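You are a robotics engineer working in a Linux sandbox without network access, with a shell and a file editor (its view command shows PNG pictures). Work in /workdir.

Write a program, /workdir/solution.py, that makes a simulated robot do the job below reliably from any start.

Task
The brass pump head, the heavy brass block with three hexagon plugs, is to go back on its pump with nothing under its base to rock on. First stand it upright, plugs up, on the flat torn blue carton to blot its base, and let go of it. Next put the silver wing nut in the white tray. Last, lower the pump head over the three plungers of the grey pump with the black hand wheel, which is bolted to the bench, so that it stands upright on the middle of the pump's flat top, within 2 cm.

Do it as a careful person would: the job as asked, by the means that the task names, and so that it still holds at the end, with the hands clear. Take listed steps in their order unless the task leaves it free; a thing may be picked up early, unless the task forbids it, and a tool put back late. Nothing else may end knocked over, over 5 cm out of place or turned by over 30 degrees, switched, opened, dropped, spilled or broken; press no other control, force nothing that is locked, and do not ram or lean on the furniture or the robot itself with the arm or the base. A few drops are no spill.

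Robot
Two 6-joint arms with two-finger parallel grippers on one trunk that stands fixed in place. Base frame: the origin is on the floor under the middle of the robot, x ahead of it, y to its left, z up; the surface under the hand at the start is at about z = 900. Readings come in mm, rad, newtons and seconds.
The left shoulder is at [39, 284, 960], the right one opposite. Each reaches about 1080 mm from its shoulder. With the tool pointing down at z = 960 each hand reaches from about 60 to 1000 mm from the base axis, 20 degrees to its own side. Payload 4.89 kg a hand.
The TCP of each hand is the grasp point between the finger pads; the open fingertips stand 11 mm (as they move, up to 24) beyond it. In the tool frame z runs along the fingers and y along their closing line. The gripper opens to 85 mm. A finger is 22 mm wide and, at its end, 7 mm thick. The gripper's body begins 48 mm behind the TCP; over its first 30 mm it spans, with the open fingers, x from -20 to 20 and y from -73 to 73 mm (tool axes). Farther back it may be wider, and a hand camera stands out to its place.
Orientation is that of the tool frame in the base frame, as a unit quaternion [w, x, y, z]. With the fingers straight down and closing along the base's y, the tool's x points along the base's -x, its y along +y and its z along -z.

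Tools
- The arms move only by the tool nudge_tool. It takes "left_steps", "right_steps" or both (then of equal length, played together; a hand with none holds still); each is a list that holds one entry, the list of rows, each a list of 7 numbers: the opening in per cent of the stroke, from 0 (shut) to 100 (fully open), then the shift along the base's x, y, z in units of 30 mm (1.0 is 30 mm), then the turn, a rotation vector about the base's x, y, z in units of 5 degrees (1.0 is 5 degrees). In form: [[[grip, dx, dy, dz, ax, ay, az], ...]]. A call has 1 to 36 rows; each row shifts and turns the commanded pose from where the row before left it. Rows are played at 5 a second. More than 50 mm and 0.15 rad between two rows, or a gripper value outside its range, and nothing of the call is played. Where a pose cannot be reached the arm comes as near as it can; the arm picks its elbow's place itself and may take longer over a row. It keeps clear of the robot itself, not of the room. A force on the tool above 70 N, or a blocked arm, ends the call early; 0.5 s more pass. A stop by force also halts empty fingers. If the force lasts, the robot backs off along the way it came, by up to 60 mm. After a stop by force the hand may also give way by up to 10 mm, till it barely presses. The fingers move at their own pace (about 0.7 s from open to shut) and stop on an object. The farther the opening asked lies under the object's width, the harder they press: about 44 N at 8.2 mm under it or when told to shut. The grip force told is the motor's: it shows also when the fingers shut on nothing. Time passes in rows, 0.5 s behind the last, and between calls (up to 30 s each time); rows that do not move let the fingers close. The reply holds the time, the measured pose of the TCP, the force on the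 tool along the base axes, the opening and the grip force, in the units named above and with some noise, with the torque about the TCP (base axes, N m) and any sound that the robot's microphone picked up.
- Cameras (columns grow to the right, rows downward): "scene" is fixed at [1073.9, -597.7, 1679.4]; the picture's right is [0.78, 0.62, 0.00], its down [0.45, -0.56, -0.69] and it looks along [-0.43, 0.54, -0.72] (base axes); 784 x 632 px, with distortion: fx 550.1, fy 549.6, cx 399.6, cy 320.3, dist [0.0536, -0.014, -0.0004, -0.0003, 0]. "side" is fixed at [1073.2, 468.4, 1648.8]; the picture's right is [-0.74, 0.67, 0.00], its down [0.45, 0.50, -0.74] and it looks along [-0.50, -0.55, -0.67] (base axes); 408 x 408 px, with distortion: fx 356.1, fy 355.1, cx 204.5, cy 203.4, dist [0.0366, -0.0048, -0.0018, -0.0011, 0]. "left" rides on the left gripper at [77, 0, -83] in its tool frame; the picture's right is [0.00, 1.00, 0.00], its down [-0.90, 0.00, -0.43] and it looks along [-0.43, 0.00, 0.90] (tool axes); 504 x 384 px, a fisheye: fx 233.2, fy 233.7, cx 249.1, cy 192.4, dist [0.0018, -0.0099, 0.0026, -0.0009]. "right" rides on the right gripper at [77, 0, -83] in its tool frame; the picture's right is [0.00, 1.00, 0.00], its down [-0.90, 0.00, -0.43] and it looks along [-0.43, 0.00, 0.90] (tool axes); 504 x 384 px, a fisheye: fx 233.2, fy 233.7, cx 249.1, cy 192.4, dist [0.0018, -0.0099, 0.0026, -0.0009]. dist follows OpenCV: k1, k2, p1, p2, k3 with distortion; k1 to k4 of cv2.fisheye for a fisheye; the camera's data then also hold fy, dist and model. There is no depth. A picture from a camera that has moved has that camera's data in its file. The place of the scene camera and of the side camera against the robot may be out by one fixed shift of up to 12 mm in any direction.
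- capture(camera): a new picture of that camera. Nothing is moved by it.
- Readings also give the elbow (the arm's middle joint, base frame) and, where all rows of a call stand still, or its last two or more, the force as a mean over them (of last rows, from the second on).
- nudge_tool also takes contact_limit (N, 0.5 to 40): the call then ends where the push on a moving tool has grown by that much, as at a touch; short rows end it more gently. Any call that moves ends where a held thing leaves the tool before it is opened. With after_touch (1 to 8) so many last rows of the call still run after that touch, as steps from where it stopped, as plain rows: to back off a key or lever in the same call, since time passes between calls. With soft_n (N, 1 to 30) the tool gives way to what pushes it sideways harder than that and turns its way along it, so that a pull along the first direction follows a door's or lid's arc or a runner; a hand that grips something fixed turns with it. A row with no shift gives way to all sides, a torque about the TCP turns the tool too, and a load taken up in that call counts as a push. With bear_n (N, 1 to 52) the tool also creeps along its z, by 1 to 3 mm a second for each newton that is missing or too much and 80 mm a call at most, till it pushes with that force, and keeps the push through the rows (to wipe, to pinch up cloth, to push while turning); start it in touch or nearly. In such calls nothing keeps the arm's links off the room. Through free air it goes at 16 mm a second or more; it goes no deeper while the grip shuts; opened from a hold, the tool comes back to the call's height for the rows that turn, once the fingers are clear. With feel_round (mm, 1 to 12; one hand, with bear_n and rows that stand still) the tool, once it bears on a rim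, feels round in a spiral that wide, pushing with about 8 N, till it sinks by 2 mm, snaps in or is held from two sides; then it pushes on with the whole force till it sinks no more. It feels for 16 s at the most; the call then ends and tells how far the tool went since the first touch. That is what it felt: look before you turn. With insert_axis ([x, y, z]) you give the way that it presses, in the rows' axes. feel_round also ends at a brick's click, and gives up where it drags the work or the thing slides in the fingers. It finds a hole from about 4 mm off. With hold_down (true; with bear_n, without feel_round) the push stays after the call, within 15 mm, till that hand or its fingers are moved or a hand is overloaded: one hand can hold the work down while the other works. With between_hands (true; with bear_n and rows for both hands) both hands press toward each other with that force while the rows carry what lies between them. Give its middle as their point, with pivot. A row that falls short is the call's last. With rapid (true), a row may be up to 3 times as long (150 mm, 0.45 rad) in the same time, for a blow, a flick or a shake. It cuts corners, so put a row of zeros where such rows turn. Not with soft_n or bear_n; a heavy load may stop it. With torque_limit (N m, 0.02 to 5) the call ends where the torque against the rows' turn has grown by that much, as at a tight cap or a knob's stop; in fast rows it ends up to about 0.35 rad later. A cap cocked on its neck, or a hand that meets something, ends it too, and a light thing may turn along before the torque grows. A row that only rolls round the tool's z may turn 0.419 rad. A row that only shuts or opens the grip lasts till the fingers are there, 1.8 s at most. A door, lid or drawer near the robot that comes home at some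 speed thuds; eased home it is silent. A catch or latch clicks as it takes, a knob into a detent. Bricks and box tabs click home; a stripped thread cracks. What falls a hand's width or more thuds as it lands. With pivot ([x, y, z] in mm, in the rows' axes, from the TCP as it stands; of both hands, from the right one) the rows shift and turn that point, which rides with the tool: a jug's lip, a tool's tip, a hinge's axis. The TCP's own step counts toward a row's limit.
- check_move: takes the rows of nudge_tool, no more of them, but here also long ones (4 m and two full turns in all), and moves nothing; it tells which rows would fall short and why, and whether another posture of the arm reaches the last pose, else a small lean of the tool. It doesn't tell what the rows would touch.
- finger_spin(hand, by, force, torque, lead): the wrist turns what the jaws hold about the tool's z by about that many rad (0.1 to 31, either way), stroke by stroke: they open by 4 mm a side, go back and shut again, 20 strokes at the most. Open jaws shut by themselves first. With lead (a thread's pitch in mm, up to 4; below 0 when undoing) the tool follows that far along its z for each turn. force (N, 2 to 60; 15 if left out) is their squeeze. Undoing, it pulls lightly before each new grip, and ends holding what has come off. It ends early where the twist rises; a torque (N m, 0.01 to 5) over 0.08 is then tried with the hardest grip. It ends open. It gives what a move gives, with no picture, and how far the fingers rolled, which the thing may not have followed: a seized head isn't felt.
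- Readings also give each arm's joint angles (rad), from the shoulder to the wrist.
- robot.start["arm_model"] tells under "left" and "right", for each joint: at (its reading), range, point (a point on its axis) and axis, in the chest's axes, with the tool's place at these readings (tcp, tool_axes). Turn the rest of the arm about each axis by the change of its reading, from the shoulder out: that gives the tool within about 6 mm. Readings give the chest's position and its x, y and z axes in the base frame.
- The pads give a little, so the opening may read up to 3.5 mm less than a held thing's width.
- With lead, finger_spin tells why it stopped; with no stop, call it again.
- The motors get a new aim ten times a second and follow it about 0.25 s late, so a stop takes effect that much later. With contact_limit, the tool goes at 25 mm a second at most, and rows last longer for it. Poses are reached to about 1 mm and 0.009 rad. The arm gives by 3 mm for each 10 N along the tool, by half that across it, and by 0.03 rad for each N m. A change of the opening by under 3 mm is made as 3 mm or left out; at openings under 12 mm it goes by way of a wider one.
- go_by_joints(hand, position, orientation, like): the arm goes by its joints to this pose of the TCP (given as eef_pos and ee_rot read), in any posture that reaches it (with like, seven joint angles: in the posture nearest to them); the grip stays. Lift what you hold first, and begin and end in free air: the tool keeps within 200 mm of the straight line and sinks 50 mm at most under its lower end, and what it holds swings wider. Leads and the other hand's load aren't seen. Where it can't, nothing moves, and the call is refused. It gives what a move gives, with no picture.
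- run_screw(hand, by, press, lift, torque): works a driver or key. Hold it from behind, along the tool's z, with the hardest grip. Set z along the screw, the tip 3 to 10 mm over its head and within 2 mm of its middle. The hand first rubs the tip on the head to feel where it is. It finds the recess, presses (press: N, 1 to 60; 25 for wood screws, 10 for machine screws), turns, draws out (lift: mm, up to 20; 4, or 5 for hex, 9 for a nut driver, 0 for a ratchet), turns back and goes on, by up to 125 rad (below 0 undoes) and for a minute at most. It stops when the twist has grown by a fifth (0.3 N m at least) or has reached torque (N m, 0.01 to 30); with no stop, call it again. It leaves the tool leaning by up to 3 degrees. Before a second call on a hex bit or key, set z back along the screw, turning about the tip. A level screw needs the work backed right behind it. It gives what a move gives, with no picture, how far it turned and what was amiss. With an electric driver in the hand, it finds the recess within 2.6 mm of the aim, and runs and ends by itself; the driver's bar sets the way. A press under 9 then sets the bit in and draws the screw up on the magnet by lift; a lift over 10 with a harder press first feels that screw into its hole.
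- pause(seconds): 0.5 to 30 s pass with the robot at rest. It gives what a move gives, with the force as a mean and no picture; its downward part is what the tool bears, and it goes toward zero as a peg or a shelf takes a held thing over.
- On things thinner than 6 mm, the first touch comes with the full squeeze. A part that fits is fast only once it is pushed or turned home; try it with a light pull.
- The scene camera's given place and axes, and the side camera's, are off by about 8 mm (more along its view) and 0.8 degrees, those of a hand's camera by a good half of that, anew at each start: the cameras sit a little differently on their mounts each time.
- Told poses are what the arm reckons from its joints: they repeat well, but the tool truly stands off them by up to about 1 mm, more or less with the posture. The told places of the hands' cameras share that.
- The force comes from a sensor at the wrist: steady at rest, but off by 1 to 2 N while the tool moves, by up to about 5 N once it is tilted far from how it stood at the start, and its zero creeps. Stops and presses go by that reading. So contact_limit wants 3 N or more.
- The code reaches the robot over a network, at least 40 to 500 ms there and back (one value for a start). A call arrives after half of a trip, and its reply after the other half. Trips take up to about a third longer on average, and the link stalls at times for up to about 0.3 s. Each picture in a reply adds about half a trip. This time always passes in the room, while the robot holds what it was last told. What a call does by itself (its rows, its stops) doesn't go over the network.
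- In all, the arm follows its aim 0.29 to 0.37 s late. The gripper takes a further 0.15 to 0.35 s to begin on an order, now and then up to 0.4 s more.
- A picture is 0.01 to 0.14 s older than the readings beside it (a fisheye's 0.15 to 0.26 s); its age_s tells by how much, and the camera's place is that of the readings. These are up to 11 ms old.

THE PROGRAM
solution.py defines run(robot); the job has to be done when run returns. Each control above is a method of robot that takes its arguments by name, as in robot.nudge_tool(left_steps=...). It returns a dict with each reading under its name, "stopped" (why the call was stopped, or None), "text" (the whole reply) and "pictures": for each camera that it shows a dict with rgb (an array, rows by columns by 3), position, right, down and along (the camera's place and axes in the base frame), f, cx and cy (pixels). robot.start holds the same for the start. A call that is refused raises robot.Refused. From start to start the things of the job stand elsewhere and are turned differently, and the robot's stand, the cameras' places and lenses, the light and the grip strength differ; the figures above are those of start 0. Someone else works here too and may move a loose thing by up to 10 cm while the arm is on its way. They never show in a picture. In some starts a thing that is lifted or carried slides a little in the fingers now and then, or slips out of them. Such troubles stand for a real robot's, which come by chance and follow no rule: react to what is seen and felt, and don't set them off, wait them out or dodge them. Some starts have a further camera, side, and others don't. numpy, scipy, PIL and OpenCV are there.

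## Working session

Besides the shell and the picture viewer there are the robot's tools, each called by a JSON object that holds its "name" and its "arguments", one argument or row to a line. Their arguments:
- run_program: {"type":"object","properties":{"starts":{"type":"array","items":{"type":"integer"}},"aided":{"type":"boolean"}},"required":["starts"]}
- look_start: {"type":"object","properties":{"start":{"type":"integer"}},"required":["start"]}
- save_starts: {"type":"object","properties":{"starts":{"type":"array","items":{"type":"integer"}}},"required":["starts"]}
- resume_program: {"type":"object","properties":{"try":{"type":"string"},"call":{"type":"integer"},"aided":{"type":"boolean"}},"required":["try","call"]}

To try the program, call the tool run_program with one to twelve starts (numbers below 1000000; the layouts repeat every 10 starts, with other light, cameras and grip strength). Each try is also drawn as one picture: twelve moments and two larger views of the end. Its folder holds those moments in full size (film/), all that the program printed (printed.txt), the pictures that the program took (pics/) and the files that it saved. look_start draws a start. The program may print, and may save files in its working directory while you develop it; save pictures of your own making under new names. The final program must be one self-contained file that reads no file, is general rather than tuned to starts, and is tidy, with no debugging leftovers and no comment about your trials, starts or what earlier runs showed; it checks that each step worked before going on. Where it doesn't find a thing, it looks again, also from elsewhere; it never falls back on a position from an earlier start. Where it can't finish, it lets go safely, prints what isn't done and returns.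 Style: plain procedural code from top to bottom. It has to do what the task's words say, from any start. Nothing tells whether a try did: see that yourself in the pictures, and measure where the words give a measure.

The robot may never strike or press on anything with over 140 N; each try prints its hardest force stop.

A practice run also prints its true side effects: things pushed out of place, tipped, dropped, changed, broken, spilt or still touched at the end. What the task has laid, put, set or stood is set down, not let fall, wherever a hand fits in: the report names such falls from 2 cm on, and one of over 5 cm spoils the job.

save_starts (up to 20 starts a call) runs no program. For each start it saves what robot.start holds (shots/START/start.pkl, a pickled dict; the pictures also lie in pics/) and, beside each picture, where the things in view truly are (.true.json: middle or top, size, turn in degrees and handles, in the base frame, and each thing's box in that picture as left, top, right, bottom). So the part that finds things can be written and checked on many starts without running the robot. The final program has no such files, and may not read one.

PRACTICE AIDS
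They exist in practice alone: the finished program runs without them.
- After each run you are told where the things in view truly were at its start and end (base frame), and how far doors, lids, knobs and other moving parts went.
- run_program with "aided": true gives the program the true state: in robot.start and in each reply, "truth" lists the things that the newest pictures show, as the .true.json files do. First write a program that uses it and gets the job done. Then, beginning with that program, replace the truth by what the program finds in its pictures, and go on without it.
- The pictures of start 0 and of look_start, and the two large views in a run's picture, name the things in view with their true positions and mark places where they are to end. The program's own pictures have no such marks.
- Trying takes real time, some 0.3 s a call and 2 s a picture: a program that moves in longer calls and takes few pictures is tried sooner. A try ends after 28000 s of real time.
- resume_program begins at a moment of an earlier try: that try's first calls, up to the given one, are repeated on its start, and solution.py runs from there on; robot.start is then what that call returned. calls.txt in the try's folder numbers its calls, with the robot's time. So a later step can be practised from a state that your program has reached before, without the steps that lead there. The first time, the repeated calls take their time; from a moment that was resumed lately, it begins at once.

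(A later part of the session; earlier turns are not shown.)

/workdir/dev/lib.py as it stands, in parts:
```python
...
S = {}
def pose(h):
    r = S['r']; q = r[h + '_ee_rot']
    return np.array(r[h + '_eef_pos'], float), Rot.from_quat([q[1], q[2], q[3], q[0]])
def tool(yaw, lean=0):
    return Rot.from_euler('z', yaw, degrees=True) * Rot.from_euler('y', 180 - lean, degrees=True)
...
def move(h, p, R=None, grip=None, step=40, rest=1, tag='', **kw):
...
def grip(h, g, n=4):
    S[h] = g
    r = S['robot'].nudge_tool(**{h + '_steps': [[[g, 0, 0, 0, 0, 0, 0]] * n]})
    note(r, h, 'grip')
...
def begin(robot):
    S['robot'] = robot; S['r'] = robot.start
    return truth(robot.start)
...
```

{"name": "run_program", "arguments": {
  "starts": [0],
  "aided": true
}}

```text
start 0: the program ran to its end; ended at 161 s after 88 calls; force stops 0; side effects: none; picture: runs/006_start0/film.png
truly, at the start (base frame, mm): brass pump head middle [550.0, 150.0, 924.0], turned -90.0 degrees; torn carton middle [860.0, -331.0, 908.0], turned -4.0 degrees; wing nut middle [799.0, 107.0, 992.0], turned -90.0 degrees; white sorting tray middle [425.0, -48.0, 909.0], turned -169.0 degrees; pump deck top [790.0, 160.0, 982.0], turned -90.0 degrees; valve plug middle [550.0, 180.0, 951.0], turned -90.0 degrees; valve plug middle [550.0, 150.0, 951.0], turned -90.0 degrees; water seal middle [680.0, -281.0, 902.0], turned 10.0 degrees; valve plug middle [550.0, 120.0, 951.0], turned -90.0 degrees; scuffed brass spacer middle [701.0, -250.0, 904.0], turned -70.0 degrees; water seal middle [699.0, -292.0, 902.0], turned -50.0 degrees; large o-ring middle [669.0, -136.0, 901.0], turned 20.0 degrees; oil seal middle [720.0, -223.0, 902.0], turned -90.0 degrees; clean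 brass spacer middle [728.0, -277.0, 904.0], turned -12.0 degrees; water seal middle [725.0, -303.0, 902.0], turned -90.0 degrees; large o-ring middle [677.0, -113.0, 902.0], turned -70.0 degrees
truly, at the end (base frame, mm): brass pump head middle [790.0, 159.0, 1006.0], turned -90.0 degrees; torn carton middle [860.0, -331.0, 908.0], turned -4.0 degrees; wing nut middle [425.0, -48.0, 914.0], turned -90.0 degrees; white sorting tray middle [425.0, -48.0, 909.0], turned -169.0 degrees; pump deck top [790.0, 160.0, 982.0], turned -90.0 degrees; valve plug middle [790.0, 129.0, 1033.0], turned -90.0 degrees; valve plug middle [790.0, 159.0, 1033.0], turned -90.0 degrees; valve plug middle [790.0, 189.0, 1033.0], turned -90.0 degrees; middle pump plunger middle [790.0, 160.0, 991.0], slid to 3.5 (shut -4.0, open 4.0); worn oil seal middle [790.0, 130.0, 984.0], turned 15.0 degrees; right pump plunger middle [790.0, 130.0, 984.0], slid to -3.5 (shut -4.0, open 4.0); worn oil seal middle [790.0, 160.0, 984.0], turned -39.0 degrees; left pump plunger middle [790.0, 190.0, 987.0], slid to -0.1 (shut -4.0, open 4.0); worn oil seal middle [790.0, 190.0, 984.0], turned -90.0 degrees; pump hand wheel middle [790.0, 246.0, 948.0], turned to 0.0 degrees (shut 0.0, open 360.0); hex key middle [680.0, 35.0, 902.0], turned -10.0 degrees
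truly, parts that move: right pump plunger slides from -4 (shut) to 4 (open) mm: -3.5 at the start, -3.5 to -3.5 on the way, -3.5 at the end; middle pump plunger slides from -4 (shut) to 4 (open) mm: 3.5 at the start, 3.2 to 3.5 on the way, 3.5 at the end; left pump plunger slides from -4 (shut) to 4 (open) mm: -0 at the start, -0.1 to -0 on the way, -0.1 at the end; pump hand wheel turns from 0 (shut) to 360 (open) degrees: 0 at the start, 0 to 0 on the way, 0 at the end
.6 1067.9] head [789.0, 160.0, 1038.0] -90.0 0 -> tcp [ 789.3  159.7 1035.9] head [789.0, 159.0, 1006.0] -90.0 0 dF [0.3 0.1 5. ] dM [ 0.01  0.04 -0.04]
(2, 0, 0) tcp [ 792.2  159.9 1068.5] head [792.0, 160.0, 1038.0] -90.0 0 -> tcp [ 792.6  159.4 1036. ] head [792.0, 159.0, 1006.0] -90.0 0 dF [0.8 0.4 4.4] dM [ 0.12  0.02 -0.06]
(3, 0, 0) tcp [ 792.8  160.5 1068.3] head [793.0, 160.0, 1038.0] -90.0 0 -> tcp [ 792.6  159.8 1036. ] head [793.0, 160.0, 1006.0] -90.0 0 dF [-0.2  0.7  3.1] dM [0.   0.06 0.01]
(4, 0, 0) tcp [ 794.3  160.  1068.2] head [794.0, 160.0, 1038.0] -90.0 1 -> tcp [ 794.1  159.7 1040.5] head [794.0, 160.0, 1010.0] -90.0 0 dF [0.2 0.4 5.1] dM [-0.01 -0.07 -0.04]
(-3, 0, 0) tcp [ 786.3  160.  1068.5] head [786.0, 160.0, 1038.0] -90.0 1 -> tcp [ 786.3  159.5 1040.3] head [786.0, 159.0, 1010.0] -90.0 0 dF [-0.8  1.   4.6] dM [ 0.01 -0.05  0.03]
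(0, 2, 0) tcp [ 790.6  162.4 1067.6] head [790.0, 162.0, 1038.0] -90.0 0 -> tcp [ 790.3  161.5 1035.8] head [790.0, 161.0, 1006.0] -90.0 0 dF [-0.5  1.1  2.4] dM [-0.09  0.02  0.  ]
(0, 3, 0) tcp [ 790.2  163.4 1068.2] head [790.0, 163.0, 1038.0] -91.0 0 -> tcp [ 790.2  162.8 1036.1] head [790.0, 163.0, 1006.0] -90.0 0 dF [-0.3  0.9  3. ] dM [-0.08  0.01  0.07]
(0, -3, 0) tcp [ 790.2  158.2 1068.1] head [790.0, 158.0, 1038.0] -90.0 0 -> tcp [ 790.2  155.9 1040.6] head [790.0, 156.0, 1010.0] -90.0 0 dF [1.9 0.2 4.7] dM [ 0.13 -0.07  0.03]
(0, 5, 0) tcp [ 789.3  165.3 1068.3] head [789.0, 165.0, 1038.0] -90.0 0 -> tcp [ 789.9  165.  1040.6] head [790.0, 165.0, 1011.0] -90.0 0 dF [0.9 1.  3.9] dM [-0.06 -0.14 -0.04]
(0, 0, 3) tcp [ 789.6  159.5 1068.6] head [790.0, 159.0, 1038.0] -87.0 0 -> tcp [ 789.9  158.9 1036. ] head [790.0, 159.0, 1006.0] -87.0 0 dF [-0.2 -0.5  3.5] dM [-0.01  0.16  0.06]
(0, 0, 6) tcp [ 790.9  160.2 1068.2] head [791.0, 160.0, 1038.0] -84.0 0 -> tcp [ 790.2  160.7 1039.2] head [790.0, 160.0, 1009.0] -84.0 2 dF [1.  1.5 2.8] dM [0.01 0.09 0.06]
(8, 0, 0) tcp [ 797.3  160.3 1067.9] head [797.0, 160.0, 1038.0] -90.0 2 -> tcp [ 797.7  158.7 1040.8] head [798.0, 158.0, 1011.0] -90.0 0 dF [-2.  -1.8  3. ] dM [-0.04  0.03 -0.03]
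(0, 9, 0) tcp [ 789.9  169.2 1068.5] head [790.0, 169.0, 1038.0] -90.0 0 -> tcp [ 789.9  168.  1057.6] head [790.0, 168.0, 1026.0] -90.0 1 dF [-1.2 -1.4  0.8] dM [-0.03 -0.14 -0.09]
(0, 0, 0) tcp [ 790.1  159.8 1067.9] head [790.0, 160.0, 1038.0] -89.0 1 -> tcp [ 789.9  159.5 1036. ] head [790.0, 159.0, 1006.0] -90.0 0 dF [-0.1 -0.2  5.1] dM [ 0.21 -0.23  0.02]
```

```bash
cd /workdir; cat > dev/e1.py <<'E'
import io, contextlib
def span(hand,p,R):
    R=R.as_matrix()
    s=1 if hand=='left' else -1
    base=np.array([60,420*s,960.])
    W=p-242*R[:,2]; d=W-base
    az=np.arctan2(d[1],d[0])+s*np.arcsin(134/np.hypot(d[0],d[1]))
    a=np.array([-np.sin(az),np.cos(az),0])
    a5=np.cross(R[:,2],a); a5/=np.linalg.norm(a5)
    q6=np.arctan2(R[:,0]@a,R[:,1]@a)
    return np.linalg.norm(W-100*a5+s*134*a-base) if abs(q6)<2.3 else 2000
def wrap(a): return (a+180)%360-180
LOG=[];DATA=[];LAST={}
def rec(cam,tag):
    r=S['robot'].capture(camera=cam)
    DATA.append(dict(tag=tag,cam=cam,pic=r['pictures'][cam],truth=r['truth'],read={k:v for k,v in S['r'].items() if k not in('pictures','truth','text')}))
    T={t['name']:t for t in r['truth']}
    for n in (H,N,C,TR):
        if n in T:
            t=T[n];o=LAST.get(n)
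            if o is None or np.abs(np.subtract(o['centre'],t['centre'])).max()>1 or abs(o['yaw']-t['yaw'])>1:
                h=cam if cam in('left','right') else 'right'
                p,R=pose(h)
                LOG.append(f"{tag} t={S['r']['time']} {n}: {t['centre']} yaw {t['yaw']} tilt {t['tilt']} rel {R.inv().apply(np.array(t['centre'])-p).round(0)} w {S['r'][h+'_width']}")
            LAST[n]=t
def ctr(n): return np.array(LAST[n]['centre'],float)
def view(h,target,dist,yaw,tilt,tag):
    best=None
    for t in range(tilt,75,5):
        R=tool(yaw,t-20)
        d=np.array([np.sin(np.radians(t))*np.cos(np.radians(yaw)),np.sin(np.radians(t))*np.sin(np.radians(yaw)),-np.cos(np.radians(t))])
        p=target-dist*d-R.apply([77,0,-83])
        if span(h,p,R)<805: break
    else: return
    if p[2]<target[2]+55: return
    go(h,p,R); rec(h,tag)
def go(h,p,R,**k):
    p0,R0=pose(h)
    r=move(h,p,R,**k)
    if r['stopped'] and 'contact_limit' not in k: LOG.append(f"STOP t={r['time']} {r['stopped']} w {r[h+'_width']} at {pose(h)[0]}")
    return r
def az(h,p): return np.degrees(np.arctan2(p[1]-(420 if h=='left' else -420),p[0]-60))
def park(h):
    p,R=pose(h)
    if p[2]<1080:
        q=np.array([p[0],p[1],1100]); b=np.array([60,420 if h=='left' else -420,1100]); q+=(b-q)*0.08
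        go(h,q,R)
    go(h,[400,520 if h=='left' else -520,1200],tool(0),grip=100)
def plan(a,ya,opts):
    best=None
    for h in('left','right'):
        for b,yb in opts:
            for f in(0,180):
                for l in range(0,50,5):
                    if max(span(h,a+[0,0,54+45],tool(ya+f,l)),span(h,b+[0,0,54+40],tool(yb+f,l)))<808:
                        c=abs(l-10)+abs(wrap(ya+f-az(h,a)))/10+abs(wrap(yb+f-az(h,b)))/10
                        if best is None or c<best[0]: best=(c,h,f,l,b,yb)
    return best
def headpose(): return ctr(H)-[0,0,24],LAST[H]['yaw']+180
def carry_head(dest,tag):
    for attempt in range(3):
        a,ya=headpose()
        if LAST[H]['tilt']>25: LOG.append('TIPPED'); return False
        _,h,f,l,b,yb=plan(a,ya,dest())
        LOG.append(f'plan {h} {f} {l}')
        park('left' if h=='right' else 'right')
        view(h,a+[0,0,25],200,az(h,a),10,tag+'_look')
        for k in range(3):
            a,ya=headpose();R=tool(ya+f,l)
            go(h,a+[0,0,125],R,grip=100); rec(h,tag+'_hover')
            if np.linalg.norm(headpose()[0]-a)<5: break
        go(h,a+[0,0,54],R,step=15,grip=70); rec(h,tag+'_open')
        grip(h,0); rec(h,tag+'_shut')
        go(h,a+[0,0,54+38],R,step=10); rec(h,tag+'_lift')
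        high=tag=='B' or b[1]>-120
        p=pose(h)[0];Rb=tool(yb+f,l);e=b+[0,0,54+(38 if tag=='B' else 25)]
        way=[(p+e)/2*[1,1,0]+[0,0,1080 if high else p[2]],e]
        if high: way=[p*[.85,.85,0]+[0,0,1080]]+way[:1]+[e*[1,1,0]+[0,0,max(e[2],1030)],e]
        lost=False
        for i,w in enumerate(way):
            r=go(h,w,Rb if i>0 else R,step=25); rec(h,tag+'_carry')
            if r[h+'_width']<15 or r['stopped']: lost=True;break
        if lost:
            rec('scene',tag+'_lost'); park(h); rec('scene',tag+'_lost'); view(h,ctr(H),250,az(h,ctr(H)),10,tag+'_lostlook'); continue
        b=dest()[0][0]
        e=pose(h)[0]+(b-headpose()[0])*[1,1,0]
        go(h,e,Rb,step=20); rec(h,tag+'_over')
        go(h,e-[0,0,50],Rb,step=2,contact_limit=10,rest=0); rec(h,tag+'_down')
        grip(h,70); rec(h,tag+'_free')
        go(h,pose(h)[0]+[0,0,25]-45*Rb.as_matrix()[:,2],Rb,step=15); rec(h,tag+'_after')
        return True
def job(robot):
    T=begin(robot); LAST.update(T); DATA.append(dict(tag='start',start={k:v for k,v in robot.start.items()}))
    pu=np.array(T['pump deck']['top'])
    for h,s in(('right',-1),('left',1)):
        go(h,[620,230*s,1220],tool(0,-10)); rec(h,'survey')
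    park('left')
    view('right',ctr(C),220,az('right',ctr(C)),10,'carton')
    view('right',ctr(TR),220,az('right',ctr(TR)),10,'tray')
    for dy in(-60,60): view('right',ctr(H),190,az('right',ctr(H))+dy,10,'calhead')
    if not carry_head(lambda:[(ctr(C)+[0,0,8],LAST[C]['yaw']+90+f) for f in(0,180)],'A'): return
    park('right')
    for y in(-90,0,90): view('left',pu,170,y,10,'deck')
    for attempt in range(3):
        n=ctr(N);y=wrap(2*LAST[N]['yaw'])/2;R=tool(y);z=LAST[N]['foot_top_z'][0]
        go('left',[n[0],n[1],z+75],R,grip=30); rec('left','nut_hover'); n=ctr(N)
        go('left',[n[0],n[1],z+26],R,step=12); rec('left','nut_open')
        grip('left',0); rec('left','nut_shut')
        go('left',[n[0],n[1],1045],R,step=15); rec('left','nut_lift')
        for k in range(2):
            t=ctr(TR)
            for l in range(0,50,5):
                R=tool(az('left',t),l)
                if span('left',t+[0,0,100],R)<805:break
            r=go('left',t+[0,0,110],R,step=25); rec('left','nut_tray')
            if np.linalg.norm(ctr(TR)-t)<5: break
        if r['left_width']<3:
            park('left');rec('scene','nutlost');view('left',ctr(N),200,az('left',ctr(N)),10,'nutlost');continue
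        go('left',t+[0,0,35],R,step=15)
        go('left',t+[0,0,5],R,step=2,contact_limit=5,rest=0)
        grip('left',30); go('left',t+[0,0,80],R,step=15,grip=30); go('left',t+[0,0,80],R,grip=100); rec('left','nut_after')
        break
    carry_head(lambda:[(pu,90)],'B')
    park('right');park('left');rec('scene','end')
def run(robot):
    try:
        with contextlib.redirect_stdout(io.StringIO()): job(robot)
    finally:
        pickle.dump(DATA,open('data.pkl','wb')); open('log.txt','w').write('\n'.join(LOG)+'\n')
E
cat dev/lib.py dev/e1.py > solution.py
```

```text
(no output)
```

{"name": "run_program", "arguments": {
  "starts": [21,26],
  "aided": true
}}

```text
start 21: the program ran to its end; ended at 150 s after 91 calls; force stops 0; side effects: none; picture: runs/007_start21/film.png
truly, at the start (base frame, mm): brass pump head middle [450.0, 150.0, 924.0], turned -90.0 degrees; torn carton middle [771.0, -218.0, 907.0], turned -49.0 degrees; wing nut middle [699.0, 107.0, 992.0], turned -90.0 degrees; white sorting tray middle [469.0, -294.0, 909.0], turned 144.0 degrees; pump deck top [690.0, 160.0, 982.0], turned -90.0 degrees; valve plug middle [450.0, 180.0, 951.0], turned -90.0 degrees; valve plug middle [450.0, 150.0, 951.0], turned -90.0 degrees; valve plug middle [450.0, 120.0, 951.0], turned -90.0 degrees; middle pump plunger middle [690.0, 160.0, 991.0], slid to 3.5 (shut -4.0, open 4.0); left pump plunger middle [690.0, 190.0, 987.0], slid to -0.0 (shut -4.0, open 4.0); worn oil seal middle [690.0, 160.0, 984.0], turned -40.0 degrees; worn oil seal middle [690.0, 190.0, 984.0], turned -90.0 degrees; worn oil seal middle [690.0, 130.0, 984.0], turned 10.0 degrees; right pump plunger middle [690.0, 130.0, 984.0], slid to -3.5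 (shut -4.0, open 4.0); pump hand wheel middle [690.0, 246.0, 948.0], turned to 0.0 degrees (shut 0.0, open 360.0); hex key middle [580.0, 35.0, 902.0], turned -10.0 degrees
truly, at the end (base frame, mm): brass pump head middle [691.0, 159.0, 1006.0], turned -89.0 degrees; torn carton middle [771.0, -217.0, 907.0], turned -49.0 degrees; wing nut middle [469.0, -294.0, 914.0], turned -61.0 degrees; white sorting tray middle [469.0, -294.0, 909.0], turned 144.0 degrees; pump deck top [690.0, 160.0, 982.0], turned -90.0 degrees; shop rag middle [349.0, 679.0, 914.0], its own corners [[365.0, 745.0, 901.0], [387.0, 596.0, 903.0], [324.0, 612.0, 917.0], [323.0, 714.0, 901.0]], 42% lying open; seal carrier middle [650.0, -450.0, 906.0], turned -70.0 degrees; steel dip cup middle [705.0, -600.0, 925.0], turned -90.0 degrees; water seal middle [580.0, -281.0, 902.0], turned 10.0 degrees; water seal middle [599.0, -292.0, 902.0], turned -50.0 degrees; nail brush middle [720.0, 560.0, 917.0], turned -80.0 degrees; water seal middle [625.0, -303.0, 902.0], turned -90.0 degrees; seal carrier middle [720.0, -445.0, 906.0], turned -90.0 degrees; clean brass spacer middle [628.0, -277.0, 904.0], turned -12.0 degrees; scuffed brass spacer middle [602.0, -249.0, 904.0], turned -70.0 degrees
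truly, parts that move: middle pump plunger slides from -4 (shut) to 4 (open) mm: 3.5 at the start, 3.5 to 3.5 on the way, 3.5 at the end; left pump plunger slides from -4 (shut) to 4 (open) mm: -0 at the start, -0 to -0 on the way, -0 at the end; right pump plunger slides from -4 (shut) to 4 (open) mm: -3.5 at the start, -3.5 to -3.5 on the way, -3.5 at the end; pump hand wheel turns from 0 (shut) to 360 (open) degrees: 0 at the start, 0 to 0 on the way, 0 at the end; torn carton flap turns from 0 (shut) to 120 (open) degrees: -0 at the start, -4.2 to -0 on the way, -4.2 at the end

start 26: the program ran to its end; ended at 149 s after 94 calls; force stops 0; side effects: none; picture: runs/007_start26/film.png
truly, at the start (base frame, mm): brass pump head middle [500.0, 200.0, 924.0], turned -90.0 degrees; torn carton middle [892.0, -26.0, 907.0], turned 26.0 degrees; wing nut middle [749.0, 157.0, 992.0], turned -90.0 degrees; white sorting tray middle [541.0, -285.0, 909.0], turned 100.0 degrees; pump deck top [740.0, 210.0, 982.0], turned -90.0 degrees; valve plug middle [500.0, 230.0, 951.0], turned -90.0 degrees; valve plug middle [500.0, 200.0, 951.0], turned -90.0 degrees; valve plug middle [500.0, 170.0, 951.0], turned -90.0 degrees; left pump plunger middle [740.0, 240.0, 987.0], slid to -0.0 (shut -4.0, open 4.0); middle pump plunger middle [740.0, 210.0, 991.0], slid to 3.5 (shut -4.0, open 4.0); worn oil seal middle [740.0, 240.0, 984.0], turned -90.0 degrees; worn oil seal middle [740.0, 210.0, 984.0], turned -40.0 degrees; worn oil seal middle [740.0, 180.0, 984.0], turned 10.0 degrees; right pump plunger middle [740.0, 180.0, 984.0], slid to -3.5 (shut -4.0, open 4.0); pump hand wheel middle [740.0, 296.0, 948.0], turned to 0.0 degrees (shut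 0.0, open 360.0); hex key middle [630.0, 85.0, 902.0], turned -10.0 degrees
truly, at the end (base frame, mm): brass pump head middle [740.0, 210.0, 1006.0], turned -90.0 degrees; torn carton middle [890.0, -26.0, 907.0], turned 26.0 degrees; wing nut middle [541.0, -285.0, 914.0], turned -56.0 degrees; white sorting tray middle [541.0, -285.0, 909.0], turned 100.0 degrees; pump deck top [740.0, 210.0, 982.0], turned -90.0 degrees; shop rag middle [399.0, 729.0, 914.0], its own corners [[415.0, 795.0, 901.0], [437.0, 646.0, 903.0], [374.0, 662.0, 917.0], [373.0, 764.0, 901.0]], 42% lying open; seal carrier middle [700.0, -400.0, 906.0], turned -70.0 degrees
truly, parts that move: left pump plunger slides from -4 (shut) to 4 (open) mm: -0 at the start, -0 to -0 on the way, -0 at the end; middle pump plunger slides from -4 (shut) to 4 (open) mm: 3.5 at the start, 3.5 to 3.5 on the way, 3.5 at the end; right pump plunger slides from -4 (shut) to 4 (open) mm: -3.5 at the start, -3.5 to -3.5 on the way, -3.5 at the end; pump hand wheel turns from 0 (shut) to 360 (open) degrees: 0 at the start, 0 to 0 on the way, 0 at the end; torn carton flap turns from 0 (shut) to 120 (open) degrees: -0 at the start, -6 to -0 on the way, -5.7 at the end; top second spares cabinet drawer slides from 0 (shut) to 125 (open) mm: 0 at the start, 0 to 0 on the way, 0 at the end; middle second spares cabinet drawer slides from 0 (shut) to 125 (open) mm: 0 at the start, 0 to 0 on the way, 0 at the end; top left spares cabinet drawer slides from 0 (shut) to 125 (open) mm: 0 at the start, 0 to 0 on the way, 0 at the end
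```

```bash
cd /workdir; for D in $(ls -d runs/* | tail -2); do echo $D; ls $D; cat $D/log.txt | cut -c1-170; done
```

```text
runs/007_start21
calls.txt
data.pkl
film
film.png
log.txt
pics
printed.txt
solution.py
plan right 0 10
A_lift t=35.0 brass pump head: [450.0, 150.0, 961.0] yaw -90.0 tilt 0 rel [ 5.  0. 30.] w 25.5
A_carry t=38.3 brass pump head: [611.0, -34.0, 960.0] yaw -90.0 tilt 0 rel [ 5.  0. 31.] w 25.5
A_carry t=41.6 brass pump head: [771.0, -218.0, 964.0] yaw -139.0 tilt 0 rel [ 5.  1. 30.] w 25.5
A_down t=47.4 brass pump head: [771.0, -218.0, 937.0] yaw -139.0 tilt 3 rel [ 5.  1. 30.] w 25.5
nut_lift t=82.1 wing nut: [699.0, 106.0, 1029.0] yaw -90.0 tilt 1 rel [-1. -0. 16.] w 12.5
nut_tray t=87.2 wing nut: [469.0, -294.0, 1002.0] yaw -61.0 tilt 0 rel [-0.  0. 16.] w 12.5
nut_after t=97.8 wing nut: [469.0, -294.0, 914.0] yaw -61.0 tilt 0 rel [ 0. -0. 74.] w 85.1
plan right 0 10
B_lift t=119.4 brass pump head: [772.0, -218.0, 972.0] yaw -138.0 tilt 4 rel [ 4.  0. 30.] w 25.5
B_carry t=121.8 brass pump head: [656.0, -185.0, 1050.0] yaw -139.0 tilt 4 rel [ 4.  1. 30.] w 25.5
B_carry t=124.8 brass pump head: [731.0, -28.0, 1049.0] yaw -89.0 tilt 4 rel [ 4. -0. 30.] w 25.5
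B_carry t=127.7 brass pump head: [690.0, 161.0, 1044.0] yaw -89.0 tilt 4 rel [ 4. -0. 30.] w 25.5
B_down t=137.3 brass pump head: [691.0, 159.0, 1006.0] yaw -89.0 tilt 0 rel [ 5. -0. 30.] w 25.5
runs/007_start26
calls.txt
data.pkl
film
film.png
log.txt
pics
printed.txt
solution.py
plan left 180 25
A_lift t=43.1 brass pump head: [499.0, 200.0, 960.0] yaw -90.0 tilt 0 rel [13. -0. 28.] w 25.7
A_carry t=45.5 brass pump head: [425.0, 171.0, 1049.0] yaw -90.0 tilt 0 rel [13.  0. 28.] w 25.7
A_carry t=49.2 brass pump head: [696.0, 86.0, 1049.0] yaw -64.0 tilt 0 rel [13. -0. 28.] w 25.7
A_carry t=52.7 brass pump head: [892.0, -26.0, 999.0] yaw -64.0 tilt 0 rel [13. -1. 28.] w 25.7
A_carry t=54.4 brass pump head: [892.0, -25.0, 963.0] yaw -64.0 tilt 0 rel [14.  0. 28.] w 25.7
A_over t=56.0 brass pump head: [891.0, -27.0, 963.0] yaw -64.0 tilt 0 rel [14. -0. 28.] w 25.7
A_down t=60.5 brass pump head: [892.0, -27.0, 938.0] yaw -64.0 tilt 0 rel [13. -0. 28.] w 25.7
A_free t=63.0 brass pump head: [892.0, -27.0, 936.0] yaw -64.0 tilt 4 rel [14.  1. 30.] w 59.1
nut_lift t=90.9 wing nut: [749.0, 157.0, 1029.0] yaw -90.0 tilt 1 rel [-0. -0. 16.] w 12.5
nut_tray t=96.3 wing nut: [540.0, -285.0, 1002.0] yaw -56.0 tilt 0 rel [ 1. -1. 17.] w 12.5
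nut_after t=107.4 wing nut: [541.0, -285.0, 914.0] yaw -56.0 tilt 0 rel [-0. -1. 76.] w 85.1
plan left 180 25
B_lift t=121.7 brass pump head: [892.0, -27.0, 971.0] yaw -64.0 tilt 4 rel [13. -0. 28.] w 25.7
B_carry t=124.4 brass pump head: [758.0, -23.0, 1049.0] yaw -64.0 tilt 3 rel [13. -1. 28.] w 25.7
B_carry t=127.0 brass pump head: [816.0, 91.0, 1049.0] yaw -90.0 tilt 4 rel [13. -0. 28.] w 25.7
B_carry t=129.5 brass pump head: [740.0, 209.0, 1043.0] yaw -90.0 tilt 4 rel [12.  0. 29.] w 25.7
B_down t=138.1 brass pump head: [740.0, 211.0, 1006.0] yaw -90.0 tilt 0 rel [13.  0. 29.] w 25.7
```

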